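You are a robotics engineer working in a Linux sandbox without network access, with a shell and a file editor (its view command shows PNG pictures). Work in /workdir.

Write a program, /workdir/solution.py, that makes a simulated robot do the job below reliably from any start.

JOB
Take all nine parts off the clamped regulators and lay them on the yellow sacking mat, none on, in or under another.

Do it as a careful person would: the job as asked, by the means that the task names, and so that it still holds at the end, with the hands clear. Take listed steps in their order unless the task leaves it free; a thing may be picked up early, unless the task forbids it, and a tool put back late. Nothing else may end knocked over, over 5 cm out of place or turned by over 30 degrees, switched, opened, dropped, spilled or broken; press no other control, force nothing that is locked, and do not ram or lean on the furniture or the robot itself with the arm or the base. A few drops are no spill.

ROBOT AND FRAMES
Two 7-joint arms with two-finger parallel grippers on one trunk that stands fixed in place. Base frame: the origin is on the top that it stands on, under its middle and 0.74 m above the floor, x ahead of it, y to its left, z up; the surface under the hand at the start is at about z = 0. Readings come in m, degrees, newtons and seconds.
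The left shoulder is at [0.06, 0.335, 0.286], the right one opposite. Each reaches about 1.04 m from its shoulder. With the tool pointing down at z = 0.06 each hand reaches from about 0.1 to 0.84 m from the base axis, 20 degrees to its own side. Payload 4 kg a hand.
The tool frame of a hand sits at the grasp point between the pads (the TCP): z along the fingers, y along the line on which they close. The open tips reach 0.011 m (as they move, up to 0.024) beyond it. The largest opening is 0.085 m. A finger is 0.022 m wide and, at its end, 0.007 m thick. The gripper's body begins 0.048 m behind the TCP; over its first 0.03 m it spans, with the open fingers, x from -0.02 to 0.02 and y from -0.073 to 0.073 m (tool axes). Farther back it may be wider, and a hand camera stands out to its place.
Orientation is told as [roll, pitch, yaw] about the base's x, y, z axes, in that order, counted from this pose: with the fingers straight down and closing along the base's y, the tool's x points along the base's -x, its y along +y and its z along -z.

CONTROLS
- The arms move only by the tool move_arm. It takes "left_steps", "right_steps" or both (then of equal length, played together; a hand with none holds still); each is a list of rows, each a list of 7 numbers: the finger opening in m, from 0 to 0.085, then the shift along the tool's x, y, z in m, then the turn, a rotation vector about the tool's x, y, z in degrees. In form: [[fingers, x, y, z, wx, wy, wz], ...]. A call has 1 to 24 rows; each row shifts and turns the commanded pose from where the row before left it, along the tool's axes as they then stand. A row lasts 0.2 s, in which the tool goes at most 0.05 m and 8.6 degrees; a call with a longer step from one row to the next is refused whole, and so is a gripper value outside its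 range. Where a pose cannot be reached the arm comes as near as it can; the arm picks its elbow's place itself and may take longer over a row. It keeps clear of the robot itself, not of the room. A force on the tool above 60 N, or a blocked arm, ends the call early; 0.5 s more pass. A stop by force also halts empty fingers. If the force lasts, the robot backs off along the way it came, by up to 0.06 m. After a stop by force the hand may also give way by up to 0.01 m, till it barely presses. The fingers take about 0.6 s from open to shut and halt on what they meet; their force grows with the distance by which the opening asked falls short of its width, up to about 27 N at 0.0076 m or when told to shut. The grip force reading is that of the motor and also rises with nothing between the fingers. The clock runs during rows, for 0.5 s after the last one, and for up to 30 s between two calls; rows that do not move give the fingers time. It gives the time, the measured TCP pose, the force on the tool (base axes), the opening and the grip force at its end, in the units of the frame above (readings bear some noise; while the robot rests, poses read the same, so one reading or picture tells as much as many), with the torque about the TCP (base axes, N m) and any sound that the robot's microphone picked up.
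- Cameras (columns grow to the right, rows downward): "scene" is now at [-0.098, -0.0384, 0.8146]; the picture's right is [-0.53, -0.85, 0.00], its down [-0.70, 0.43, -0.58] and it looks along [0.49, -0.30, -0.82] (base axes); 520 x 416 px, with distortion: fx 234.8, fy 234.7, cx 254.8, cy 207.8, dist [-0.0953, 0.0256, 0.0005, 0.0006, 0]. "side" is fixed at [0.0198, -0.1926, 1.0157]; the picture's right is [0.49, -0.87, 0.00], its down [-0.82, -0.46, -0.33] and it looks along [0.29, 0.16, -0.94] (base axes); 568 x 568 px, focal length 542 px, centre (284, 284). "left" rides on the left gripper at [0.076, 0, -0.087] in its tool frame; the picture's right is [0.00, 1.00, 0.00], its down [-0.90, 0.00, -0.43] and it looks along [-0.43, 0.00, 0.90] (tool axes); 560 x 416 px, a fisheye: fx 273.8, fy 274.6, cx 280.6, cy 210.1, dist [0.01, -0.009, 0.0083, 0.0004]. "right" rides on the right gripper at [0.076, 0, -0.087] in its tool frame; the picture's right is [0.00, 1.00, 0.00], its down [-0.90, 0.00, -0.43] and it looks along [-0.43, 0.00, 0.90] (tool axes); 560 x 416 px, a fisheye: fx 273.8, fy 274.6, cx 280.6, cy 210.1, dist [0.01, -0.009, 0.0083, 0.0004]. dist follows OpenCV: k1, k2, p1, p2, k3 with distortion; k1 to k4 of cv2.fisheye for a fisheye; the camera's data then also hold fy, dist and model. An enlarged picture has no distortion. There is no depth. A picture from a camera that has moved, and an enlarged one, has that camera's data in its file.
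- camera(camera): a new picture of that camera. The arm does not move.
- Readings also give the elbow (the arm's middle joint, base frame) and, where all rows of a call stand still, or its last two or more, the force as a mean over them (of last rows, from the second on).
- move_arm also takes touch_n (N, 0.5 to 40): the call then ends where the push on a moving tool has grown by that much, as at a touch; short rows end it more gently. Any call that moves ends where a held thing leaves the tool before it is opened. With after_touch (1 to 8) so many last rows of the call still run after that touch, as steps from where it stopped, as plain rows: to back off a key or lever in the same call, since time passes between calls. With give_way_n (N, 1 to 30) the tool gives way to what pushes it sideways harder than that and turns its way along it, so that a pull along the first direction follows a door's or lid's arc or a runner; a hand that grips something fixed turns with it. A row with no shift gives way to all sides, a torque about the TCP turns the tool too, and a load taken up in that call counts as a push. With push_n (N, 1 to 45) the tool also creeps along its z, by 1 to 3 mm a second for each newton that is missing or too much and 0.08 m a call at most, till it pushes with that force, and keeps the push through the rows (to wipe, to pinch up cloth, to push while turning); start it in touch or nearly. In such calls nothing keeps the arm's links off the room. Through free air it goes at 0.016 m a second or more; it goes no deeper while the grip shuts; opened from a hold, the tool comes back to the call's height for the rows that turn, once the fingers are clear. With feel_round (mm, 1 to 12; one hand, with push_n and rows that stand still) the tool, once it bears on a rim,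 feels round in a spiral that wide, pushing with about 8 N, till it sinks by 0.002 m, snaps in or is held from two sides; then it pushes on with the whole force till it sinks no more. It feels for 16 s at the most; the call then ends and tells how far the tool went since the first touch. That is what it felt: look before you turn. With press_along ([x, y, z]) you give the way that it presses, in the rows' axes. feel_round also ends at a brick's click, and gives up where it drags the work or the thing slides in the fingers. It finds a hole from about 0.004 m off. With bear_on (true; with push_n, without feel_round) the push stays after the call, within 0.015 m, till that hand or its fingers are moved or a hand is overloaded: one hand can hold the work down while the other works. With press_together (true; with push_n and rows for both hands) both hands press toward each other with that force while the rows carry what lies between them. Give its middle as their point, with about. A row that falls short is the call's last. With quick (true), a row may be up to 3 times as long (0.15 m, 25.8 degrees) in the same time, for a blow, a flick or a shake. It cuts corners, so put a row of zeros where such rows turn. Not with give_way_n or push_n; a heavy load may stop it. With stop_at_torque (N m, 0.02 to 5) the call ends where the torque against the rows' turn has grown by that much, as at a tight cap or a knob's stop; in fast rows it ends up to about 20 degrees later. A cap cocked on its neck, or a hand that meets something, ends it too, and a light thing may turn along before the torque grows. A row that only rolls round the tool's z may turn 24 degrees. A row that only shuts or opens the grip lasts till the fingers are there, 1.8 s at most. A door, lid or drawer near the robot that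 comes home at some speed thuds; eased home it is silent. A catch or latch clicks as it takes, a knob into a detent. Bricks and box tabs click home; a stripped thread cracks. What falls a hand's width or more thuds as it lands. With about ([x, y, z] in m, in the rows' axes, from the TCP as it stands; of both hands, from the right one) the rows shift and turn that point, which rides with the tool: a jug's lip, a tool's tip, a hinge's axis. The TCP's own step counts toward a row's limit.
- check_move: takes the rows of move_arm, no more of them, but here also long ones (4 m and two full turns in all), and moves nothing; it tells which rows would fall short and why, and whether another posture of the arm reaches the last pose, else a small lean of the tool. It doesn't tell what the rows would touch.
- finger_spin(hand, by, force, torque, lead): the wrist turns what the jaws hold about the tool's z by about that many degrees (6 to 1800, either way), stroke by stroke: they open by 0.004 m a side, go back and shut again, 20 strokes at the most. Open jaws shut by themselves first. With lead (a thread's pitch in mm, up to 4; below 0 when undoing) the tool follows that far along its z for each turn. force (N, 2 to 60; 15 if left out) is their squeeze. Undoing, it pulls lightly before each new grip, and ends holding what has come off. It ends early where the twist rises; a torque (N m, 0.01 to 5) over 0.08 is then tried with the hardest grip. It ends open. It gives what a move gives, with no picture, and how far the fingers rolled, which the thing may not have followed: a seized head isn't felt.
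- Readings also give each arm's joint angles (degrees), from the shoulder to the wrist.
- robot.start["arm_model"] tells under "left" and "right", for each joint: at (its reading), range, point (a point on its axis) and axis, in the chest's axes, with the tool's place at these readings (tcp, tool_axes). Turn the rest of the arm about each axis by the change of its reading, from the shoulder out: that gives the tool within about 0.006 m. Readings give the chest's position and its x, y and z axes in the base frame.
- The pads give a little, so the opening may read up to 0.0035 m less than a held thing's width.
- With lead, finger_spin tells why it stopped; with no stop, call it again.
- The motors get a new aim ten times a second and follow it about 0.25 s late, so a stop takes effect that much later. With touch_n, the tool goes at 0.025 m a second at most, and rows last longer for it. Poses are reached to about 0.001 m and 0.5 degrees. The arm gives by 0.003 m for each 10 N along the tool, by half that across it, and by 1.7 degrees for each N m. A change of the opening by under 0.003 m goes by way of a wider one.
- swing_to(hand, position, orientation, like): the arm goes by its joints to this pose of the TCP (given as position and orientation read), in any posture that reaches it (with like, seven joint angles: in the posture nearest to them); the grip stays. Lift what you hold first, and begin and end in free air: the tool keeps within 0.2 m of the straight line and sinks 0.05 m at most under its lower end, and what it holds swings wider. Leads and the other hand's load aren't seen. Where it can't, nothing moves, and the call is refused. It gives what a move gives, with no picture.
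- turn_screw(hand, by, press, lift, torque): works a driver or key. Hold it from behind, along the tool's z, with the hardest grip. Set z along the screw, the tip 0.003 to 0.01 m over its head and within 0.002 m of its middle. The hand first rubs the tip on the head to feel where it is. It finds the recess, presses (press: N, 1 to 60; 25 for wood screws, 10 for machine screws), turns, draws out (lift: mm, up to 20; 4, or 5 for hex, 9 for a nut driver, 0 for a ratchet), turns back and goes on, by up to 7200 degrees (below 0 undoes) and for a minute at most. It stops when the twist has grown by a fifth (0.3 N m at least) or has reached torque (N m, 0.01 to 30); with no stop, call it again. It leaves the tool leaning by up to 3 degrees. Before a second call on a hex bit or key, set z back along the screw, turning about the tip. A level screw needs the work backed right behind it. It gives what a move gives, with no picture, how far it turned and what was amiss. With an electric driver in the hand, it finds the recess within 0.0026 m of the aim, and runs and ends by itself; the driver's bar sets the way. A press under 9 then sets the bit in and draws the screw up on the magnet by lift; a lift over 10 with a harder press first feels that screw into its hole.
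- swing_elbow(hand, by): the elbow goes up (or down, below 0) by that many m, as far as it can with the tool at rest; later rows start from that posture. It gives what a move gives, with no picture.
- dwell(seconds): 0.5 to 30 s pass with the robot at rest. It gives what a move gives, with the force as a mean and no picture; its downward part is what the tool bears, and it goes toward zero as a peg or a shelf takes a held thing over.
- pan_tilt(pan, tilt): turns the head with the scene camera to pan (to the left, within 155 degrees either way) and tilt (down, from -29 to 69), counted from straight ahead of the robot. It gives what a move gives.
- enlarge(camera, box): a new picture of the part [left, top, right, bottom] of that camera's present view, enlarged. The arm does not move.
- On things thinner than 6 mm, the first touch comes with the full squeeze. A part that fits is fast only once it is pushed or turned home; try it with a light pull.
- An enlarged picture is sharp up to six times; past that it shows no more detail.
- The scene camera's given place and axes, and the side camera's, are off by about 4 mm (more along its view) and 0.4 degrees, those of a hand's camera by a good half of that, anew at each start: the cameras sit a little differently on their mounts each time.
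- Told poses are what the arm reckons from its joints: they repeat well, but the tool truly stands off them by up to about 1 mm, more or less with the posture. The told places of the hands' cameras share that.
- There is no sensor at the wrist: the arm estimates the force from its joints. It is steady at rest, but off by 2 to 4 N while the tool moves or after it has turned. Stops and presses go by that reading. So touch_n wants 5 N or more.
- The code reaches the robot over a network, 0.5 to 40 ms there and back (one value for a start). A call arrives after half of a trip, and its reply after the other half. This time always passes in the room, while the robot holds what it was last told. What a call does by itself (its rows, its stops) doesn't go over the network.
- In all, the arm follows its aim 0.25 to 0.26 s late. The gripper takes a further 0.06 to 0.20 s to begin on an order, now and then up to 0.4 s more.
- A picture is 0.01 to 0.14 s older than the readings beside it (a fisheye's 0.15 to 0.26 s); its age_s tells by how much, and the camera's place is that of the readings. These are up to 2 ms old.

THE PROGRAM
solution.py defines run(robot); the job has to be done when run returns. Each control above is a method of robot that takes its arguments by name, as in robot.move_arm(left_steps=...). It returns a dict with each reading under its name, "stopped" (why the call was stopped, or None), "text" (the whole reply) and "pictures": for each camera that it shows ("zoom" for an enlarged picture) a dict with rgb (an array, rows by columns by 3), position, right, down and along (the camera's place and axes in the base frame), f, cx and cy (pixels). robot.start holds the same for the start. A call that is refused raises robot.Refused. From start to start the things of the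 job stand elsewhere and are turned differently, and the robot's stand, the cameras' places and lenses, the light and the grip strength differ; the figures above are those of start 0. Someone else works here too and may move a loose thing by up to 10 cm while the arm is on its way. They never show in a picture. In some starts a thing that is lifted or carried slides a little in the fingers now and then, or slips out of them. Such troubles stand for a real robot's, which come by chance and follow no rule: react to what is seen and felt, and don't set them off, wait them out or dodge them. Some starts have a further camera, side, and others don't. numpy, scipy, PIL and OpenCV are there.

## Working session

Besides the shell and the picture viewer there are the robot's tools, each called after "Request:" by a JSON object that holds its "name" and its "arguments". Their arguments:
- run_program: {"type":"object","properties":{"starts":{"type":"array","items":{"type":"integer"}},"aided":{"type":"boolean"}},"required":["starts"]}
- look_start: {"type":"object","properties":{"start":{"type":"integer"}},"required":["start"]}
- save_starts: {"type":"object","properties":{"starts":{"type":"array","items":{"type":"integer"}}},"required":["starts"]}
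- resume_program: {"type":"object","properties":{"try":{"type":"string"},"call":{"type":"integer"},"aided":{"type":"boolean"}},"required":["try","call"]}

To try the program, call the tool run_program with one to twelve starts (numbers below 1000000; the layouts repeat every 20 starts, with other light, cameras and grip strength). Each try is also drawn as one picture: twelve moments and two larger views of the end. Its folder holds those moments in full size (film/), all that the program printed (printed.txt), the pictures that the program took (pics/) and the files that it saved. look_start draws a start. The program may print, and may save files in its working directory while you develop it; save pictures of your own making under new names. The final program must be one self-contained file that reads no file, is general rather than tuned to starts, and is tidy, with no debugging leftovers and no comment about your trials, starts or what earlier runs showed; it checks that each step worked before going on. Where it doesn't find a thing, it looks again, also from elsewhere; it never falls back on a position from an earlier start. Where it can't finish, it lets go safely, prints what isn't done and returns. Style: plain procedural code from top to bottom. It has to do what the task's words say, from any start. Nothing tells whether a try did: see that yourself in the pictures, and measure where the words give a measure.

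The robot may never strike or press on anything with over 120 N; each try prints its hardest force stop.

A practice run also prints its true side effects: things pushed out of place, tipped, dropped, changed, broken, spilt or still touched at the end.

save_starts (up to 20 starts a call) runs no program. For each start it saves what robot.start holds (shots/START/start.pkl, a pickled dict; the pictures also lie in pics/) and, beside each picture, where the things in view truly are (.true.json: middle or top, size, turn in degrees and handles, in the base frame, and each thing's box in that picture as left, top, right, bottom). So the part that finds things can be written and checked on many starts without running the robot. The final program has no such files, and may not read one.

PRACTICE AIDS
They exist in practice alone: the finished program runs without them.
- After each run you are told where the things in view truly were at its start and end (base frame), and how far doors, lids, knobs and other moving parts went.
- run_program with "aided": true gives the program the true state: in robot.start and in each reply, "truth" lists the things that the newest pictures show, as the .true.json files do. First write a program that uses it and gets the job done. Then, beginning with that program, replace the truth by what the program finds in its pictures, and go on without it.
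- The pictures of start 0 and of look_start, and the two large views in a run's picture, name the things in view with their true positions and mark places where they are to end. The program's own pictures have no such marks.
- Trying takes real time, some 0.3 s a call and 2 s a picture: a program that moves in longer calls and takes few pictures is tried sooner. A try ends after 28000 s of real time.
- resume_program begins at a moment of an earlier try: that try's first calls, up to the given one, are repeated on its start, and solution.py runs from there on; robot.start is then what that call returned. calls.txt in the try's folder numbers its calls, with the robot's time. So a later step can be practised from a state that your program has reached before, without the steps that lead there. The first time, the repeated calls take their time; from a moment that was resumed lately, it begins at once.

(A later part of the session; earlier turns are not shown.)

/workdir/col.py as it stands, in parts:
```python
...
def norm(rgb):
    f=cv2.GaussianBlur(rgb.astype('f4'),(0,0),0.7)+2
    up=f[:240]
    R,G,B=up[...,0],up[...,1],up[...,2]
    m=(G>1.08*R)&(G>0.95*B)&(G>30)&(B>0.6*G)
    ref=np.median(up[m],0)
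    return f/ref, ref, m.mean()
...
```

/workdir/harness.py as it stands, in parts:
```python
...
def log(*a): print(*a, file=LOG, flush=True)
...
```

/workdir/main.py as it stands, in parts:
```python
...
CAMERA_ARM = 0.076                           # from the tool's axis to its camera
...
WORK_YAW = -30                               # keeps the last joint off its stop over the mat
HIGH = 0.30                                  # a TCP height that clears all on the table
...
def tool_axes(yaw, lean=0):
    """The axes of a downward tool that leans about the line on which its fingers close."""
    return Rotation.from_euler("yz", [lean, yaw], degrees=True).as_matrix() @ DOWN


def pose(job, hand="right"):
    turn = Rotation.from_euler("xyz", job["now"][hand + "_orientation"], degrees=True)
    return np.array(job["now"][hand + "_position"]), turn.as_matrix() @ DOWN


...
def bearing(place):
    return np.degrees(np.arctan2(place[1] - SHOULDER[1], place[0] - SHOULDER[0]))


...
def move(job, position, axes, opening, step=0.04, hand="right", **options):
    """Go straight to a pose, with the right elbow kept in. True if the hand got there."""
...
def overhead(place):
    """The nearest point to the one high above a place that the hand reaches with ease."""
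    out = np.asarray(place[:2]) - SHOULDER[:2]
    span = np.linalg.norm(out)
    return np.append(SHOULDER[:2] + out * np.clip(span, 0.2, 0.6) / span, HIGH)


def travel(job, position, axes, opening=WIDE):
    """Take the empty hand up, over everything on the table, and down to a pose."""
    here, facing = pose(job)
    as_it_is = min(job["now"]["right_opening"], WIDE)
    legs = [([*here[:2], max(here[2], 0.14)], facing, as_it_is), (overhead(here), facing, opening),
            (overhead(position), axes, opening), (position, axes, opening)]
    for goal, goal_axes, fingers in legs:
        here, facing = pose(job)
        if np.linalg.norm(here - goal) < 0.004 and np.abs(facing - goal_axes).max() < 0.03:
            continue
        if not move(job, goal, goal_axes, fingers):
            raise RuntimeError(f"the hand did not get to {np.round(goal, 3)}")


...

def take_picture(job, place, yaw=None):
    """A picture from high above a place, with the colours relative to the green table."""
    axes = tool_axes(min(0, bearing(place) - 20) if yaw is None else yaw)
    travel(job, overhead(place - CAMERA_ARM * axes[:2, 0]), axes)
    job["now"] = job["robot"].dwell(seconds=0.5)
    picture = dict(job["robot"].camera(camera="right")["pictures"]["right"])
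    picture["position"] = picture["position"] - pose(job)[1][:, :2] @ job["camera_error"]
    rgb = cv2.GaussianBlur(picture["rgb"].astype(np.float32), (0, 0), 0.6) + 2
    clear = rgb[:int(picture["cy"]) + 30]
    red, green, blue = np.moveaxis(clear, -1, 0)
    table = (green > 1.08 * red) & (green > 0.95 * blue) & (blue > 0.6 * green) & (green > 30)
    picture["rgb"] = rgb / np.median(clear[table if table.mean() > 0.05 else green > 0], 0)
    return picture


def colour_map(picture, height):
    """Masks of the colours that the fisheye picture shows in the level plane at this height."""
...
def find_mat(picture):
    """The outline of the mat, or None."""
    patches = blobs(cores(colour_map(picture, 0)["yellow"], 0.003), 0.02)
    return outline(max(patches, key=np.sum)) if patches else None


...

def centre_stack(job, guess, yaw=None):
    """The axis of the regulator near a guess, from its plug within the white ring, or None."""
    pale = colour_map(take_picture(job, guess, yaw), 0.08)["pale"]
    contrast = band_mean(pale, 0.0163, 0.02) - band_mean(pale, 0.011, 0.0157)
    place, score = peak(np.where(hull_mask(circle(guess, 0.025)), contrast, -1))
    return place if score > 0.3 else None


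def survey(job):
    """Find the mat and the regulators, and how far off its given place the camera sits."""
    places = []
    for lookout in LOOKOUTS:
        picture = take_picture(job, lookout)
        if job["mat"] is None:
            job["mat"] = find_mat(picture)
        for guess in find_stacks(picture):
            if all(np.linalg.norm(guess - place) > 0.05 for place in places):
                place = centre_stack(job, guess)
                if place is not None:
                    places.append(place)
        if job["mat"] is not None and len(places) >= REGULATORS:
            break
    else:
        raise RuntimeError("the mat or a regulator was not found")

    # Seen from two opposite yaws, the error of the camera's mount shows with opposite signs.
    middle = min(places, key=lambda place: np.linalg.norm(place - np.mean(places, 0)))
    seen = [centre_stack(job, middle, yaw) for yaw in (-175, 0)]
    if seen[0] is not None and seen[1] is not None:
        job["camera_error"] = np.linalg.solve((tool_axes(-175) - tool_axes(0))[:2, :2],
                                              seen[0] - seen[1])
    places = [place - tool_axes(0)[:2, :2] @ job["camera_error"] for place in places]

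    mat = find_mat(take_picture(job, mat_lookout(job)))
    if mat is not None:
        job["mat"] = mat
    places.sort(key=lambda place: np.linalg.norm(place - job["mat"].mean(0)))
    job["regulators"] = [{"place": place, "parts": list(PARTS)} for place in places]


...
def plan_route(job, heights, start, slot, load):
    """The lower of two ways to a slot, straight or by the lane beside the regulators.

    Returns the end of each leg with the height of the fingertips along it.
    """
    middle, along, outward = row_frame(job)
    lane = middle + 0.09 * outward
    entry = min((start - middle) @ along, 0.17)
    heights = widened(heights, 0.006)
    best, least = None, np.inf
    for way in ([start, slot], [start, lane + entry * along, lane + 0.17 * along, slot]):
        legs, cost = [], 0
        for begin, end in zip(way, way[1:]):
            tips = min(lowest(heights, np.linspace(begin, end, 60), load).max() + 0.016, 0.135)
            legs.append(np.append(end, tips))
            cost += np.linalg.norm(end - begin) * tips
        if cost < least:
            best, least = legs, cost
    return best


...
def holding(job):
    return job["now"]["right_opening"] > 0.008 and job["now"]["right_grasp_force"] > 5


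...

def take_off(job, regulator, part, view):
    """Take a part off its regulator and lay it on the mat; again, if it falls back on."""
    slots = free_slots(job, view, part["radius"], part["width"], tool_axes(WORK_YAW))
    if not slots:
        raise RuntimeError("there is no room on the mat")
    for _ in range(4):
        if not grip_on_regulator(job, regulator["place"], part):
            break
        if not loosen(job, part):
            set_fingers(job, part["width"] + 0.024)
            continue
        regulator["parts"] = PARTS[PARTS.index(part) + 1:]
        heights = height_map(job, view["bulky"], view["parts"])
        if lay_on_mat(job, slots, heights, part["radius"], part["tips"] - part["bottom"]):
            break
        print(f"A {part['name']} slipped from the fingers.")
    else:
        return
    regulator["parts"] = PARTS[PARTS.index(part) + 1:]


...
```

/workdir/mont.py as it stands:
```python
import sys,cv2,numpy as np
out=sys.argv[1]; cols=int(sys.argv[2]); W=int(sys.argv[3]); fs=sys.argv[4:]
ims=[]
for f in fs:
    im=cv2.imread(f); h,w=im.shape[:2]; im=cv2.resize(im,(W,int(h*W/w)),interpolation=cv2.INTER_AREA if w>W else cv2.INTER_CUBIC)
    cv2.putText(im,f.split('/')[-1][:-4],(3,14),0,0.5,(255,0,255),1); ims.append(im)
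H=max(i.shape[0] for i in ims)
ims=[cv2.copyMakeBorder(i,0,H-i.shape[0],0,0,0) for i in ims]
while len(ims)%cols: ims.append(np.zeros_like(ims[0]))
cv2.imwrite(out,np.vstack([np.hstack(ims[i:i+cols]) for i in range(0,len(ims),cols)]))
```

```bash
cd /workdir; python - <<'E'
s=open('main.py').read()
def rep(a,b):
    global s
    assert s.count(a)==1,(s.count(a),a)
    s=s.replace(a,b)
rep('''        if not move(job, goal, goal_axes, fingers):
            raise RuntimeError(f"the hand did not get to {np.round(goal, 3)}")
''','''        arrived = move(job, goal, goal_axes, fingers)
        if not arrived and "left the tool" in (job["now"]["stopped"] or ""):
            arrived = move(job, goal, goal_axes, fingers)    # the stop only told of a past slip
        if not arrived:
            raise RuntimeError(f"the hand did not get to {np.round(goal, 3)}")
''')
rep('''def take_picture(job, place, yaw=None):
    """A picture from high above a place, with the colours relative to the green table."""
    axes = tool_axes(min(0, bearing(place) - 20) if yaw is None else yaw)
    travel(job, overhead(place - CAMERA_ARM * axes[:2, 0]), axes)
''','''def take_picture(job, place, yaw=None, height=HIGH):
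    """A picture from above a place, with the colours relative to the green table."""
    axes = tool_axes(min(0, bearing(place) - 20) if yaw is None else yaw)
    travel(job, [*overhead(place - CAMERA_ARM * axes[:2, 0])[:2], height], axes)
''')
rep('''def centre_stack(job, guess, yaw=None):''','''def centre_stack(picture, guess):''')
rep('''colour_map(take_picture(job, guess, yaw), 0.08)["pale"]''','''colour_map(picture, 0.08)["pale"]''')
rep('''place = centre_stack(job, guess)
''','''place = centre_stack(take_picture(job, guess), guess)
''')
old=s[s.index("    # Seen from two opposite yaws"):s.index("    mat = find_mat(take_picture(job, mat_lookout")]
new='''    # In the mean of two close views from opposite yaws, the error of the camera's mount cancels.
    middle = min(places, key=lambda place: np.linalg.norm(place - np.mean(places, 0)))
    seen = [centre_stack(take_picture(job, middle, yaw, 0.16), middle) for yaw in (0, -175)]
    if seen[0] is not None and seen[1] is not None:
        job["camera_error"] = middle - np.mean(seen, 0)
    places = [place - job["camera_error"] for place in places]

'''
s=s.replace(old,new)
rep('''picture["position"] - pose(job)[1][:, :2] @ job["camera_error"]''','''picture["position"] - np.append(job["camera_error"], 0)''')
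rep('''    for way in ([start, slot], [start, lane + entry * along, lane + 0.17 * along, slot]):
''','''    away = start + (slot - start) * 0.09 / max(np.linalg.norm(slot - start), 0.09)
    for way in ([start, away, slot], [start, lane + entry * along, lane + 0.17 * along, slot]):
''')
rep('''cost += np.linalg.norm(end - begin) * tips
''','''cost += np.linalg.norm(end - begin) * tips ** 2
''')
old=s[s.index("    here, facing = pose(job)\n    return move(job, here + [0, 0, 0.008]"):s.index("def take_off")]
new='''    here, facing = pose(job)
    free = move(job, here + [0, 0, 0.008], facing, 0, step=0.002) and holding(job)
    if free and part["threaded"]:
        free = move(job, here + [0, 0, 0.014], tool_axes(WORK_YAW), 0) and holding(job)
    return free


'''
s=s.replace(old,new)
open('main.py','w').write(s)
E
cat main.py harness.py > solution.py
cat > ev.py <<'E'
# evaluate run folders: side effects from calls/printed + logs
import sys,re,glob
for d in sorted(glob.glob('runs/'+sys.argv[1]+'_*')):
    L=open(d+'/log.txt').read()
    print(d, re.findall(r'<< survey.*',L)[0][10:] if '<< survey' in L else '')
E
```

```text
(no output)
```

Request:
{"name": "run_program", "arguments": {"starts": [0,5,12,19,16,4,7,9]}}

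```text
start 0: the program ran to its end; ended at 595 s after 226 calls; force stops 0; side effects: none; picture: runs/008_start0/film.png
truly, at the start (base frame, m): yellow sacking mat top [0.335, -0.31, 0.0], turned -90.0 degrees; cream neck collar middle [0.275, 0.113, 0.053], turned -90.0 degrees; cream neck collar middle [0.275, 0.015, 0.053], turned -90.0 degrees; cream neck collar middle [0.275, -0.083, 0.053], turned -90.0 degrees; white lock ring middle [0.275, 0.113, 0.069], turned -90.0 degrees; white lock ring middle [0.275, 0.015, 0.069], turned -90.0 degrees; white lock ring middle [0.275, -0.083, 0.069], turned -90.0 degrees; red dust plug middle [0.275, 0.113, 0.083], turned -90.0 degrees; black dust plug middle [0.275, 0.015, 0.083], turned -90.0 degrees; red dust plug middle [0.275, -0.083, 0.083], turned -90.0 degrees; clamped regulators middle [0.275, 0.015, 0.04], turned -90.0 degrees; stripping chart middle [0.603, -0.069, 0.132], turned -97.0 degrees
truly, at the end (base frame, m): yellow sacking mat top [0.335, -0.31, 0.0], turned -90.0 degrees; cream neck collar middle [0.329, -0.241, 0.007], turned -94.0 degrees; cream neck collar middle [0.309, -0.309, 0.007], turned -90.0 degrees; cream neck collar middle [0.405, -0.289, 0.007], turned -90.0 degrees; white lock ring middle [0.358, -0.346, 0.008], turned -92.0 degrees; white lock ring middle [0.417, -0.35, 0.008], turned -92.0 degrees; white lock ring middle [0.33, -0.402, 0.008], turned -93.0 degrees; red dust plug middle [0.381, -0.236, 0.015], turned -51.0 degrees; black dust plug middle [0.381, -0.402, 0.015], turned -90.0 degrees; red dust plug middle [0.429, -0.401, 0.015], turned -90.0 degrees; stripping chart middle [0.603, -0.069, 0.132], turned -97.0 degrees; clamped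 regulators middle [0.275, 0.015, 0.04], turned -90.0 degrees
A dust plug slipped from the fingers.
Done: all 9 parts lie apart on the mat.
{'elbow': -0.4889, 'calls': 226, 'force': 8.302409288875127} time 595.4

start 5: the program ran to its end; ended at 587 s after 217 calls; force stops 0; side effects: none; picture: runs/008_start5/film.png
truly, at the start (base frame, m): yellow sacking mat top [0.335, -0.21, 0.0], turned -90.0 degrees; cream neck collar middle [0.275, 0.213, 0.053], turned -90.0 degrees; cream neck collar middle [0.275, 0.115, 0.053], turned -90.0 degrees; cream neck collar middle [0.275, 0.017, 0.053], turned -90.0 degrees; white lock ring middle [0.275, 0.213, 0.069], turned -90.0 degrees; white lock ring middle [0.275, 0.115, 0.069], turned -90.0 degrees; white lock ring middle [0.275, 0.017, 0.069], turned -90.0 degrees; red dust plug middle [0.275, 0.213, 0.083], turned -90.0 degrees; black dust plug middle [0.275, 0.115, 0.083], turned -90.0 degrees; red dust plug middle [0.275, 0.017, 0.083], turned -90.0 degrees; stripping chart middle [0.589, 0.048, 0.132], turned -91.0 degrees; clamped regulators middle [0.275, 0.115, 0.04], turned -90.0 degrees
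truly, at the end (base frame, m): yellow sacking mat top [0.335, -0.21, 0.0], turned -90.0 degrees; cream neck collar middle [0.414, -0.142, 0.007], turned -89.0 degrees; cream neck collar middle [0.358, -0.19, 0.007], turned -90.0 degrees; cream neck collar middle [0.287, -0.225, 0.007], turned -90.0 degrees; white lock ring middle [0.422, -0.206, 0.008], turned -92.0 degrees; white lock ring middle [0.344, -0.253, 0.008], turned -92.0 degrees; white lock ring middle [0.403, -0.267, 0.008], turned -92.0 degrees; red dust plug middle [0.319, -0.313, 0.015], turned -90.0 degrees; black dust plug middle [0.367, -0.317, 0.015], turned -89.0 degrees; red dust plug middle [0.416, -0.318, 0.015], turned -76.0 degrees; stripping chart middle [0.589, 0.048, 0.132], turned -91.0 degrees; clamped regulators middle [0.275, 0.115, 0.04], turned -90.0 degrees
A neck collar slipped from the fingers.
Done: all 9 parts lie apart on the mat.
{'elbow': -0.423, 'calls': 217, 'force': 9.996999549864949} time 586.8

start 12: the program ran to its end; ended at 589 s after 212 calls; force stops 0; side effects: none; picture: runs/008_start12/film.png
truly, at the start (base frame, m): yellow sacking mat top [0.285, -0.21, 0.0], turned -90.0 degrees; cream neck collar middle [0.225, 0.213, 0.053], turned -90.0 degrees; cream neck collar middle [0.225, 0.115, 0.053], turned -90.0 degrees; cream neck collar middle [0.225, 0.017, 0.053], turned -90.0 degrees; white lock ring middle [0.225, 0.213, 0.069], turned -90.0 degrees; white lock ring middle [0.225, 0.115, 0.069], turned -90.0 degrees; white lock ring middle [0.225, 0.017, 0.069], turned -90.0 degrees; red dust plug middle [0.225, 0.213, 0.083], turned -90.0 degrees; black dust plug middle [0.225, 0.115, 0.083], turned -90.0 degrees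; red dust plug middle [0.225, 0.017, 0.083], turned -90.0 degrees; stripping chart middle [0.523, 0.069, 0.132], turned -97.0 degrees; clamped regulators middle [0.225, 0.115, 0.04], turned -90.0 degrees
truly, at the end (base frame, m): yellow sacking mat top [0.285, -0.21, 0.0], turned -90.0 degrees; cream neck collar middle [0.285, -0.113, 0.007], turned -93.0 degrees; cream neck collar middle [0.249, -0.17, 0.007], turned -90.0 degrees; cream neck collar middle [0.325, -0.164, 0.007], turned -94.0 degrees; white lock ring middle [0.287, -0.218, 0.008], turned -92.0 degrees; white lock ring middle [0.354, -0.221, 0.008], turned -92.0 degrees; white lock ring middle [0.31, -0.27, 0.008], turned -94.0 degrees; red dust plug middle [0.366, -0.274, 0.015], turned -90.0 degrees; black dust plug middle [0.329, -0.318, 0.015], turned -90.0 degrees; red dust plug middle [0.378, -0.319, 0.015], turned -90.0 degrees; stripping chart middle [0.523, 0.069, 0.132], turned -97.0 degrees; clamped regulators middle [0.225, 0.115, 0.04], turned -90.0 degrees
A neck collar slipped from the fingers.
Done: all 9 parts lie apart on the mat.
{'elbow': -0.402, 'calls': 212, 'force': 6.314269553954757} time 588.7

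start 19: the program ran to its end; ended at 558 s after 205 calls; force stops 0; side effects: none; picture: runs/008_start19/film.png
truly, at the start (base frame, m): yellow sacking mat top [0.285, -0.21, 0.0], turned -90.0 degrees; cream neck collar middle [0.225, 0.213, 0.053], turned -90.0 degrees; cream neck collar middle [0.225, 0.115, 0.053], turned -90.0 degrees; cream neck collar middle [0.225, 0.017, 0.053], turned -90.0 degrees; white lock ring middle [0.225, 0.213, 0.069], turned -90.0 degrees; white lock ring middle [0.225, 0.115, 0.069], turned -90.0 degrees; white lock ring middle [0.225, 0.017, 0.069], turned -90.0 degrees; red dust plug middle [0.225, 0.213, 0.083], turned -90.0 degrees; black dust plug middle [0.225, 0.115, 0.083], turned -90.0 degrees; red dust plug middle [0.225, 0.017, 0.083], turned -90.0 degrees; stripping chart middle [0.528, 0.073, 0.132], turned -89.0 degrees; clamped regulators middle [0.225, 0.115, 0.04], turned -90.0 degrees
truly, at the end (base frame, m): yellow sacking mat top [0.285, -0.21, 0.0], turned -90.0 degrees; cream neck collar middle [0.202, -0.121, 0.007], turned -90.0 degrees; cream neck collar middle [0.25, -0.165, 0.007], turned -90.0 degrees; cream neck collar middle [0.334, -0.164, 0.007], turned -90.0 degrees; white lock ring middle [0.282, -0.217, 0.008], turned -92.0 degrees; white lock ring middle [0.352, -0.221, 0.008], turned -92.0 degrees; white lock ring middle [0.307, -0.269, 0.008], turned -91.0 degrees; red dust plug middle [0.362, -0.273, 0.015], turned -90.0 degrees; black dust plug middle [0.328, -0.317, 0.015], turned -90.0 degrees; red dust plug middle [0.377, -0.318, 0.015], turned -90.0 degrees; stripping chart middle [0.528, 0.073, 0.132], turned -89.0 degrees; clamped regulators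 middle [0.225, 0.115, 0.04], turned -90.0 degrees
Done: all 9 parts lie apart on the mat.
{'elbow': -0.4081, 'calls': 205, 'force': 4.902040391510457} time 557.7

start 16: the program ran to its end; ended at 14 s after 10 calls; force stops 0; side effects: none; picture: runs/008_start16/film.png
truly, at the start (base frame, m): yellow sacking mat top [0.335, -0.31, 0.0], turned -90.0 degrees; cream neck collar middle [0.275, 0.113, 0.053], turned -90.0 degrees; cream neck collar middle [0.275, 0.015, 0.053], turned -90.0 degrees; cream neck collar middle [0.275, -0.083, 0.053], turned -90.0 degrees; white lock ring middle [0.275, 0.113, 0.069], turned -90.0 degrees; white lock ring middle [0.275, 0.015, 0.069], turned -90.0 degrees; white lock ring middle [0.275, -0.083, 0.069], turned -90.0 degrees; red dust plug middle [0.275, 0.113, 0.083], turned -90.0 degrees; black dust plug middle [0.275, 0.015, 0.083], turned -90.0 degrees; red dust plug middle [0.275, -0.083, 0.083], turned -90.0 degrees; clamped regulators middle [0.275, 0.015, 0.04], turned -90.0 degrees; stripping chart middle [0.596, -0.078, 0.132], turned -90.0 degrees
truly, at the end (base frame, m): yellow sacking mat top [0.335, -0.31, 0.0], turned -90.0 degrees; cream neck collar middle [0.275, 0.113, 0.053], turned -90.0 degrees; cream neck collar middle [0.275, 0.015, 0.053], turned -90.0 degrees; cream neck collar middle [0.275, -0.083, 0.053], turned -90.0 degrees; white lock ring middle [0.275, 0.113, 0.069], turned -90.0 degrees; white lock ring middle [0.275, 0.015, 0.069], turned -90.0 degrees; white lock ring middle [0.275, -0.083, 0.069], turned -90.0 degrees; red dust plug middle [0.275, 0.113, 0.083], turned -90.0 degrees; black dust plug middle [0.275, 0.015, 0.083], turned -90.0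 degrees; red dust plug middle [0.275, -0.083, 0.083], turned -90.0 degrees; clamped regulators middle [0.275, 0.015, 0.04], turned -90.0 degrees; stripping chart middle [0.596, -0.078, 0.132], turned -90.0 degrees
Stopped: the hand did not get to [0.345 0.014 0.3  ].
Not done: only 0 of 9 parts were seen lying apart on the mat.
{'elbow': -0.4001, 'calls': 10, 'force': 2.7184554438136375} time 13.6

start 4: the program ran to its end; ended at 245 s after 108 calls; force stops 0; side effects: none; picture: runs/008_start4/film.png
truly, at the start (base frame, m): yellow sacking mat top [0.285, -0.16, 0.0], turned -90.0 degrees; cream neck collar middle [0.225, 0.263, 0.053], turned -90.0 degrees; cream neck collar middle [0.225, 0.165, 0.053], turned -90.0 degrees; cream neck collar middle [0.225, 0.067, 0.053], turned -90.0 degrees; white lock ring middle [0.225, 0.263, 0.069], turned -90.0 degrees; white lock ring middle [0.225, 0.165, 0.069], turned -90.0 degrees; white lock ring middle [0.225, 0.067, 0.069], turned -90.0 degrees; red dust plug middle [0.225, 0.263, 0.083], turned -90.0 degrees; black dust plug middle [0.225, 0.165, 0.083], turned -90.0 degrees; red dust plug middle [0.225, 0.067, 0.083], turned -90.0 degrees; stripping chart middle [0.518, 0.09, 0.132], turned -94.0 degrees; clamped regulators middle [0.225, 0.165, 0.04], turned -90.0 degrees
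truly, at the end (base frame, m): yellow sacking mat top [0.285, -0.16, 0.0], turned -90.0 degrees; cream neck collar middle [0.225, 0.263, 0.053], turned -90.0 degrees; cream neck collar middle [0.225, 0.165, 0.053], turned -90.0 degrees; cream neck collar middle [0.225, 0.067, 0.053], turned -90.0 degrees; white lock ring middle [0.225, 0.263, 0.069], turned -90.0 degrees; white lock ring middle [0.225, 0.165, 0.069], turned -90.0 degrees; white lock ring middle [0.291, -0.234, 0.008], turned -92.0 degrees; red dust plug middle [0.381, -0.218, 0.015], turned -89.0 degrees; black dust plug middle [0.321, -0.271, 0.015], turned -90.0 degrees; red dust plug middle [0.369, -0.269, 0.015], turned -90.0 degrees; stripping chart middle [0.518, 0.09, 0.132], turned -94.0 degrees; clamped regulators middle [0.225, 0.165, 0.04], turned -90.0 degrees
Stopped: the hand did not get to [ 0.291 -0.234  0.14 ].
The hand could not be raised: the hand did not get to [ 0.289 -0.232  0.14 ].
Not done: the neck collar is still on regulator 1.
Not done: the lock ring is still on regulator 2.
Not done: the neck collar is still on regulator 2.
Not done: the lock ring is still on regulator 3.
Not done: the neck collar is still on regulator 3.
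Not done: only 3 of 9 parts were seen lying apart on the mat.
{'elbow': -0.3688, 'calls': 108, 'force': 4.59782557302906} time 245.2

start 7: the program ran to its end; ended at 574 s after 209 calls; force stops 0; side effects: none; picture: runs/008_start7/film.png
truly, at the start (base frame, m): yellow sacking mat top [0.335, -0.21, 0.0], turned -90.0 degrees; cream neck collar middle [0.275, 0.213, 0.053], turned -90.0 degrees; cream neck collar middle [0.275, 0.115, 0.053], turned -90.0 degrees; cream neck collar middle [0.275, 0.017, 0.053], turned -90.0 degrees; white lock ring middle [0.275, 0.213, 0.069], turned -90.0 degrees; white lock ring middle [0.275, 0.115, 0.069], turned -90.0 degrees; white lock ring middle [0.275, 0.017, 0.069], turned -90.0 degrees; red dust plug middle [0.275, 0.213, 0.083], turned -90.0 degrees; black dust plug middle [0.275, 0.115, 0.083], turned -90.0 degrees; red dust plug middle [0.275, 0.017, 0.083], turned -90.0 degrees; stripping chart middle [0.576, 0.04, 0.132], turned -93.0 degrees; clamped regulators middle [0.275, 0.115, 0.04], turned -90.0 degrees
truly, at the end (base frame, m): yellow sacking mat top [0.335, -0.21, 0.0], turned -90.0 degrees; cream neck collar middle [0.342, -0.17, 0.007], turned -90.0 degrees; cream neck collar middle [0.296, -0.222, 0.007], turned -90.0 degrees; cream neck collar middle [0.399, -0.202, 0.007], turned -90.0 degrees; white lock ring middle [0.361, -0.254, 0.008], turned -91.0 degrees; white lock ring middle [0.306, -0.279, 0.008], turned -91.0 degrees; white lock ring middle [0.418, -0.27, 0.008], turned -92.0 degrees; red dust plug middle [0.34, -0.319, 0.015], turned -90.0 degrees; black dust plug middle [0.384, -0.32, 0.015], turned -90.0 degrees; red dust plug middle [0.432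, -0.318, 0.015], turned -90.0 degrees; stripping chart middle [0.576, 0.04, 0.132], turned -93.0 degrees; clamped regulators middle [0.275, 0.115, 0.04], turned -90.0 degrees
Done: all 9 parts lie apart on the mat.
{'elbow': -0.4221, 'calls': 209, 'force': 4.8754486972995625} time 574.4

start 9: the program ran to its end; ended at 557 s after 206 calls; force stops 0; side effects: none; picture: runs/008_start9/film.png
truly, at the start (base frame, m): yellow sacking mat top [0.335, -0.21, 0.0], turned -90.0 degrees; cream neck collar middle [0.275, 0.213, 0.053], turned -90.0 degrees; cream neck collar middle [0.275, 0.115, 0.053], turned -90.0 degrees; cream neck collar middle [0.275, 0.017, 0.053], turned -90.0 degrees; white lock ring middle [0.275, 0.213, 0.069], turned -90.0 degrees; white lock ring middle [0.275, 0.115, 0.069], turned -90.0 degrees; white lock ring middle [0.275, 0.017, 0.069], turned -90.0 degrees; red dust plug middle [0.275, 0.213, 0.083], turned -90.0 degrees; black dust plug middle [0.275, 0.115, 0.083], turned -90.0 degrees; red dust plug middle [0.275, 0.017, 0.083], turned -90.0 degrees; stripping chart middle [0.595, 0.016, 0.132], turned -82.0 degrees; clamped regulators middle [0.275, 0.115, 0.04], turned -90.0 degrees
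truly, at the end (base frame, m): yellow sacking mat top [0.335, -0.21, 0.0], turned -90.0 degrees; cream neck collar middle [0.346, -0.174, 0.007], turned -90.0 degrees; cream neck collar middle [0.278, -0.209, 0.007], turned -90.0 degrees; cream neck collar middle [0.422, -0.195, 0.007], turned -90.0 degrees; white lock ring middle [0.362, -0.234, 0.008], turned -92.0 degrees; white lock ring middle [0.305, -0.265, 0.008], turned -92.0 degrees; white lock ring middle [0.414, -0.262, 0.008], turned -92.0 degrees; red dust plug middle [0.335, -0.312, 0.015], turned -89.0 degrees; black dust plug middle [0.382, -0.315, 0.015], turned -90.0 degrees; red dust plug middle [0.431, -0.313, 0.015], turned -89.0 degrees; stripping chart middle [0.595, 0.016, 0.132], turned -82.0 degrees; clamped regulators middle [0.275, 0.115, 0.04], turned -90.0 degrees
Done: all 9 parts lie apart on the mat.
{'elbow': -0.421, 'calls': 206, 'force': 5.560575509783137} time 556.9
```

```bash
cd /workdir; python ev.py 008; cut -c1-330 runs/008_start16/log.txt; tail -12 runs/008_start4/log.txt | cut -c1-330; for s in 0 5 12; do echo == $s; grep -B4 -A1 "lay_on_mat False" runs/008_start$s/log.txt | cut -c1-200; done
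```

```text
runs/008_start0 [[0.2763, -0.0832], [0.2765, 0.0155], [0.2768, 0.1133]] err [-0.0018, -0.0008] [0.203, -0.455] [0.47, -0.167]
runs/008_start12 [[0.2255, 0.0168], [0.2255, 0.1143], [0.2255, 0.2128]] err [0.001, 0.0033] [0.15, -0.356] [0.419, -0.067]
runs/008_start16 
runs/008_start19 [[0.2258, 0.015], [0.2258, 0.113], [0.2258, 0.211]] err [0.0023, -0.0015] [0.151, -0.357] [0.417, -0.069]
runs/008_start4 [[0.2263, 0.0665], [0.2258, 0.164], [0.2263, 0.2625]] err [-0.0023, 0.002] [0.151, -0.307] [0.421, -0.016]
runs/008_start5 [[0.2738, 0.0158], [0.2738, 0.1133], [0.2741, 0.2116]] err [-0.0017, -0.0003] [0.2, -0.355] [0.465, -0.068]
runs/008_start7 [[0.2737, 0.0157], [0.2735, 0.1145], [0.2737, 0.2127]] err [-0.0012, -0.0002] [0.199, -0.357] [0.469, -0.066]
runs/008_start9 [[0.2753, 0.0182], [0.2758, 0.1162], [0.2763, 0.2142]] err [0.0002, -0.0002] [0.203, -0.353] [0.469, -0.066]
    1 swing_elbow {'hand': 'right', 'by': 0.1} t1.6 p[0.389, -0.2451, 0.3694] o[0.0, -0.2, 0.0] F[-2.2, 0.2, 0.2] w0.0852 g0.0 E-0.387 J7 154.3 J4 93.1  
    2 move_arm {'left_steps': 1} t2.3 p[0.389, -0.2452, 0.3693] o[0.0, -0.1, 0.0] F[-2.7, -0.1, 0.3] w0.0852 g0.0 E-0.387 J7 154.2 J4 93.1  
    3 move_arm {'left_steps': 4} t3.8 p[0.389, -0.2452, 0.3693] o[0.0, -0.2, 0.0] F[-1.8, -0.1, -1.0] w0.0852 g0.0 E-0.387 J7 154.3 J4 93.1  
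    4 move_arm {'left_steps': 4} t6.8 p[0.389, -0.2452, 0.3693] o[0.0, -0.2, 0.0] F[-1.3, 0.4, -1.6] w0.0852 g0.2 E-0.387 J7 154.3 J4 93.1  
    5 move_arm {'left_steps': 4} t8.3 p[0.3891, -0.245, 0.3693] o[0.0, -0.2, 0.0] F[-0.8, 0.1, -1.4] w0.0852 g0.1 E-0.387 J7 154.2 J4 93.1  
    6 move_arm {'right_steps': 2} t9.3 p[0.389, -0.2451, 0.2999] o[0.0, -0.1, 0.0] F[-1.6, -0.2, 1.0] w0.0852 g0.0 E-0.4001 J7 150.4 J4 103.9  
    7 move_arm {'right_steps': 5} t10.9 p[0.3358, -0.0701, 0.2997] o[-0.3, -0.1, -0.1] F[-0.8, 0.7, -0.2] w0.0852 g0.0 E-0.3408 J7 117.8 J4 97.5  
    8 dwell {'seconds': 0.5} t11.9 p[0.3359, -0.0703, 0.2998] o[0.0, -0.2, 0.0] F[-0.9, 1.4, 0.6] w0.0852 g0.1 E-0.3429 J7 118.2 J4 97.7  
    10 move_arm {'right_steps': 3} t13.6 p[0.3414, -0.0244, 0.2997] o[0.4, -0.1, -0.2] F[-1.2, -0.1, 1.2] w0.0852 g0.0 E-0.339 J7 95.9 J4 91.6  
    100 move_arm {'right_steps': 4} t233.3 p[0.3161, 0.0665, 0.1208] o[0.0, 0.0, -30.1] F[0.0, 1.9, -1.2] w0.0405 g30.7 E-0.1861 J7 69.1 J4 96.0  
    101 move_arm {'right_steps': 7} t235.2 p[0.3158, 0.0664, 0.0399] o[0.0, -0.1, -30.1] F[1.4, 1.7, -1.0] w0.0405 g30.1 E-0.1491 J7 64.4 J4 99.9  
    102 move_arm {'right_steps': 3} t236.3 p[0.3156, -0.0062, 0.0403] o[0.1, 0.0, -30.1] F[-0.3, 1.4, -1.8] w0.0405 g30.9 E-0.193 J7 65.7 J4 111.8  
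    103 move_arm {'right_steps': 5} t237.8 p[0.3028, -0.1196, 0.0411] o[0.1, 0.0, -30.1] F[-0.9, 1.5, -1.5] w0.0405 g30.8 E-0.2559 J7 69.1 J4 128.8  
    104 move_arm {'right_steps': 5} t239.3 p[0.2901, -0.2332, 0.041] o[0.1, -0.1, -30.1] F[-0.1, 1.8, -3.3] w0.0405 g30.6 E-0.3201 J7 77.1 J4 141.7  
    105 move_arm {'right_steps': 8, 'touch_n': 6} t241.4 p[0.2907, -0.2328, 0.0251] o[0.0, -0.1, -30.1] F[-0.3, -0.8, 2.1] w0.0405 g30.3 E-0.2952 J7 72.7 J4 142.4 stopped in row 8 (right hand): the force on the tool changed by as much as was asked; the commanded pose now lies on the 
    106 move_arm {'right_steps': 1} t242.3 p[0.2906, -0.2339, 0.0251] o[-0.2, 0.4, -30.1] F[-1.0, -1.8, 2.1] w0.0524 g0.1 E-0.301 J7 73.8 J4 142.0  
<< lay_on_mat True
<< take_off None
>> put_in_order []
    107 move_arm {'right_steps': 3} t243.6 p[0.2888, -0.2318, 0.0998] o[-0.1, -0.6, -29.4] F[1.2, -0.9, 1.2] w0.0524 g0.0 E-0.3688 J7 91.9 J4 137.7 stopped in row 3 (right hand): the arm was blocked (upper arm on something outside); the commanded pose is now the measu ['the right upper arm leant on something, up to 57 N', 'stops
    108 move_arm {'right_steps': 2} t245.2 p[0.2873, -0.2179, 0.0995] o[-0.1, -0.3, -28.9] F[-0.2, 0.7, 4.1] w0.0524 g0.0 E-0.362 J7 89.7 J4 136.9 stopped in row 2 (right hand): the arm was blocked (upper arm on something outside); the commanded pose is now the measu ['the right upper arm leant on something, up to 27 N', 'stops 
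== 0
    82 move_arm {'right_steps': 6} t116.5 p[0.3668, -0.0334, 0.0584] o[-0.2, 0.0, -30.1] F[-0.2, -0.6, 0.7] w0.0221 g26.9 E-0.2359 J7 74.9 J4 108.1  
    83 move_arm {'right_steps': 5} t118.2 p[0.3659, -0.1553, 0.0578] o[-0.3, 0.0, -30.0] F[1.3, 0.3, -0.6] w0.0215 g26.5 E-0.315 J7 83.6 J4 122.1  
    84 move_arm {'right_steps': 5} t119.7 p[0.3511, -0.2784, 0.0571] o[0.0, 0.1, -29.9] F[1.2, -1.1, 0.2] w0.0 g21.6 E-0.3959 J7 97.8 J4 132.5  
    85 move_arm {'right_steps': 5} t120.5 p[0.3505, -0.2858, 0.0569] o[-0.1, 0.0, -30.1] F[1.0, 1.5, 0.8] w0.0 g21.7 E-0.401 J7 98.6 J4 132.7 stopped in row 2 (right hand): the held thing left the too
<< lay_on_mat False
    86 move_arm {'right_steps': 3} t121.6 p[0.3504, -0.2847, 0.1405] o[0.0, -0.1, -30.0] F[0.0, 0.1, -0.2] w0.0 g21.6 E-0.414 J7 114.1 J4 126.7  
== 5
    195 move_arm {'right_steps': 4} t545.2 p[0.2749, 0.212, 0.0755] o[0.0, 0.3, -30.0] F[2.6, 3.7, -3.0] w0.0477 g43.6 E-0.0701 J7 58.7 J4 72.8  ['heard: pop']
<< loosen True
<< plan_route [[0.3641, 0.2118, 0.0975], [0.3636, -0.0565, 0.0175], [0.41, -0.146, 0.135]]
    196 move_arm {'right_steps': 4} t547.3 p[0.2736, 0.2111, 0.1208] o[0.0, 0.3, -29.8] F[1.0, 0.5, -0.8] w0.0 g35.4 E-0.082 J7 60.4 J4 70.5 stopped in row 4 (right hand): the held thing left the tool
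<< lay_on_mat False
    197 move_arm {'right_steps': 1} t548.0 p[0.2738, 0.2113, 0.1403] o[0.0, 0.3, -29.8] F[0.3, 1.1, -0.8] w0.0 g35.4 E-0.087 J7 61.1 J4 69.2  
== 12
    157 move_arm {'right_steps': 5} t503.2 p[0.2252, 0.0172, 0.0771] o[0.3, 0.0, -30.3] F[-0.7, -2.3, -0.4] w0.0476 g33.3 E-0.1691 J7 63.3 J4 116.1  ['heard: pop']
<< loosen True
<< plan_route [[0.2686, -0.0617, 0.0975], [0.326, -0.166, 0.0285]]
    158 move_arm {'right_steps': 4} t505.1 p[0.2253, 0.0173, 0.1201] o[0.4, 0.0, -30.2] F[-0.5, 0.2, -0.5] w0.0 g17.4 E-0.199 J7 66.6 J4 113.5 stopped in row 4 (right hand): the held thing left the to
<< lay_on_mat False
    159 move_arm {'right_steps': 1} t505.8 p[0.2254, 0.0169, 0.14] o[0.4, 0.0, -30.2] F[-0.3, -0.2, 0.8] w0.0 g18.1 E-0.2118 J7 68.0 J4 112.1  
```

```bash
cd /workdir; tail -3 runs/008_start4/calls.txt | cut -c1-600; ls runs/008_start4/film; tail -2 runs/008_start4/log.txt | cut -c130-900; tail -2 runs/008_start16/calls.txt | cut -c1-500; python - <<'E'
import pickle
for i in (4,12,17,19,3,8,10):
    s=pickle.load(open(f'/workdir/shots/{i}/start.pkl','rb')); print(i,s['pictures']['side']['position'],s['pictures']['scene']['position'])
E
```

```text
106 242.3 s move_arm
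107 243.6 s move_arm
108 245.2 s move_arm
00_0s.png
01_11s.png
02_31s.png
03_44s.png
04_55s.png
05_74s.png
06_84s.png
07_102s.png
08_114s.png
09_128s.png
10_226s.png
11_245s.png
8 J7 91.9 J4 137.7 stopped in row 3 (right hand): the arm was blocked (upper arm on something outside); the commanded pose is now the measu ['the right upper arm leant on something, up to 57 N', 'stops so far: 1']
 J7 89.7 J4 136.9 stopped in row 2 (right hand): the arm was blocked (upper arm on something outside); the commanded pose is now the measu ['the right upper arm leant on something, up to 27 N', 'stops so far: 2']
9 11.9 s camera
10 13.6 s move_arm
4 [-0.0418  0.2062  1.0852] [-0.0979 -0.0072  0.8038]
12 [-0.0492  0.1663  0.9849] [-0.0979 -0.0055  0.8038]
17 [-0.0798 -0.1238  1.0279] [-0.1073 -0.0238  0.8   ]
19 [-0.2101  0.1678  1.3949] [-0.1035 -0.0105  0.7997]
3 [0.071  0.1006 1.4693] [-0.0988 -0.002   0.8027]
8 [-0.004   0.029   1.0317] [-0.0928 -0.022   0.812 ]
10 [-0.0882 -0.0498  1.0219] [-0.1037 -0.0023  0.7989]
```

View /workdir/runs/008_start4/film.png

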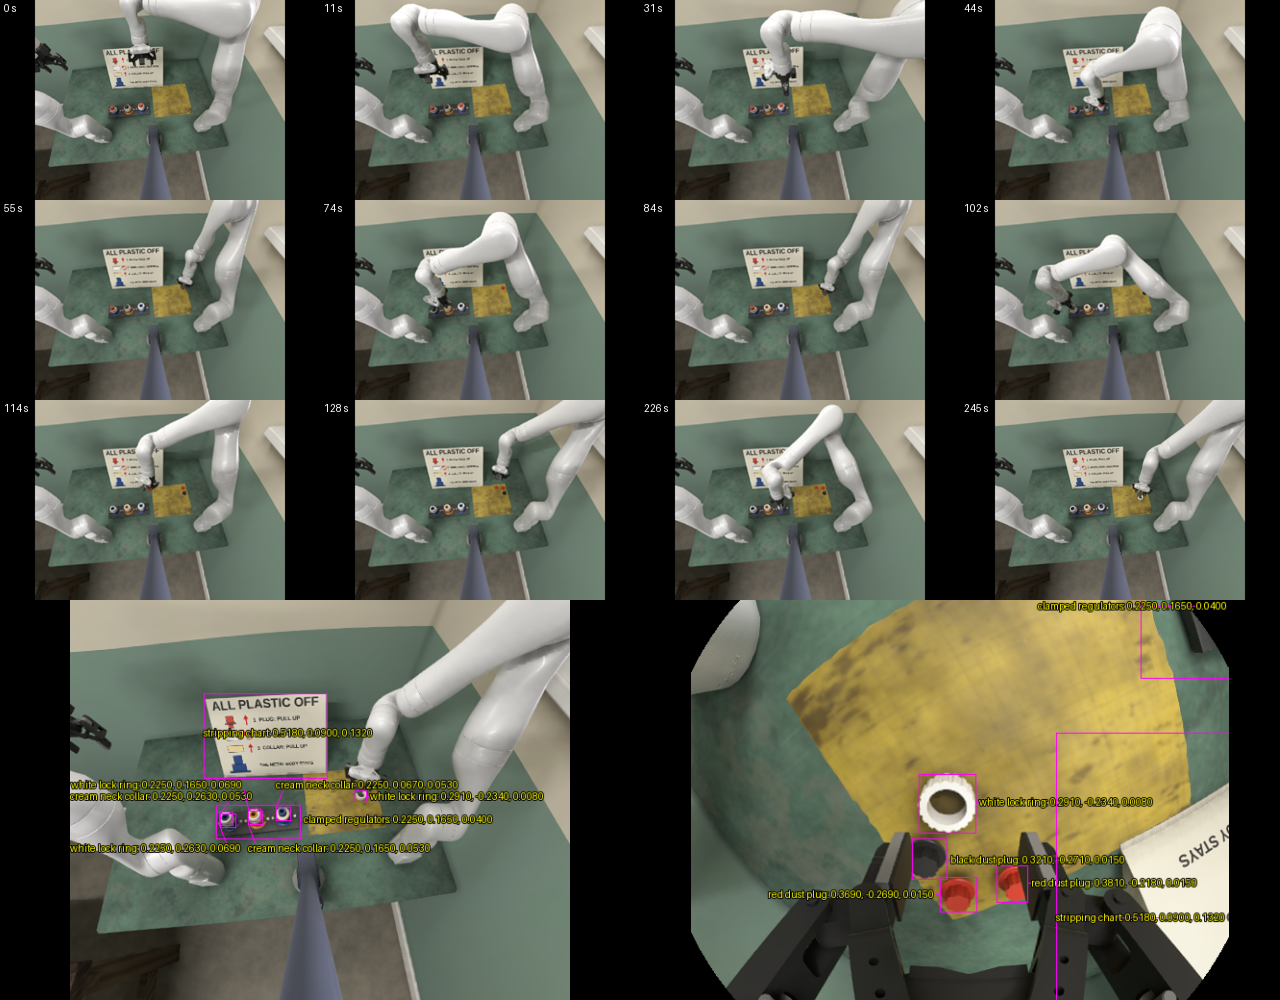

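```bash
cd /workdir; cat > solution.py <<'E'
def run(robot):
    r=robot.start
    print(r['right_elbow'],r['right_joint angles'],r['right_position'])
    for p,t in ((-90,0),(-90,35),(-135,15),(-50,5)):
        robot.pan_tilt(pan=p,tilt=t); robot.camera(camera='scene')
    robot.camera(camera='side')
E
```

```text
(no output)
```

Request:
{"name": "resume_program", "arguments": {"try": "008_start4", "call": 107}}

```text
start 4: the program ran to its end; ended at 251 s after 9 calls; force stops 0; side effects: none; picture: runs/009_start4/film.png
truly, at the start (base frame, m): yellow sacking mat top [0.285, -0.16, 0.0], turned -90.0 degrees; cream neck collar middle [0.225, 0.263, 0.053], turned -90.0 degrees; cream neck collar middle [0.225, 0.165, 0.053], turned -90.0 degrees; cream neck collar middle [0.225, 0.067, 0.053], turned -90.0 degrees; white lock ring middle [0.225, 0.263, 0.069], turned -90.0 degrees; white lock ring middle [0.225, 0.165, 0.069], turned -90.0 degrees; white lock ring middle [0.225, 0.067, 0.069], turned -90.0 degrees; red dust plug middle [0.225, 0.263, 0.083], turned -90.0 degrees; black dust plug middle [0.225, 0.165, 0.083], turned -90.0 degrees; red dust plug middle [0.225, 0.067, 0.083], turned -90.0 degrees; stripping chart middle [0.518, 0.09, 0.132], turned -94.0 degrees; clamped regulators middle [0.225, 0.165, 0.04], turned -90.0 degrees
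truly, at the end (base frame, m): yellow sacking mat top [0.285, -0.16, 0.0], turned -90.0 degrees; cream neck collar middle [0.225, 0.263, 0.053], turned -90.0 degrees; cream neck collar middle [0.225, 0.165, 0.053], turned -90.0 degrees; cream neck collar middle [0.225, 0.067, 0.053], turned -90.0 degrees; white lock ring middle [0.225, 0.263, 0.069], turned -90.0 degrees; white lock ring middle [0.225, 0.165, 0.069], turned -90.0 degrees; white lock ring middle [0.291, -0.234, 0.008], turned -92.0 degrees; red dust plug middle [0.381, -0.218, 0.015], turned -89.0 degrees; black dust plug middle [0.321, -0.271, 0.015], turned -90.0 degrees; red dust plug middle [0.369, -0.269, 0.015], turned -90.0 degrees; stripping chart middle [0.518, 0.09, 0.132], turned -94.0 degrees; clamped regulators middle [0.225, 0.165, 0.04], turned -90.0 degrees
[0.2052, -0.3689, 0.6791] [-12.4, 21.5, -44.9, 137.7, 32.0, 30.4, 91.9] [0.289, -0.2319, 0.0997]
```

```bash
cd /workdir; python mont.py tmp/a.png 3 560 $(ls runs/009_start4/pics/*.png | grep -v '/000_' ) runs/008_start4/pics/000_side.png
```

```text
(no output)
```

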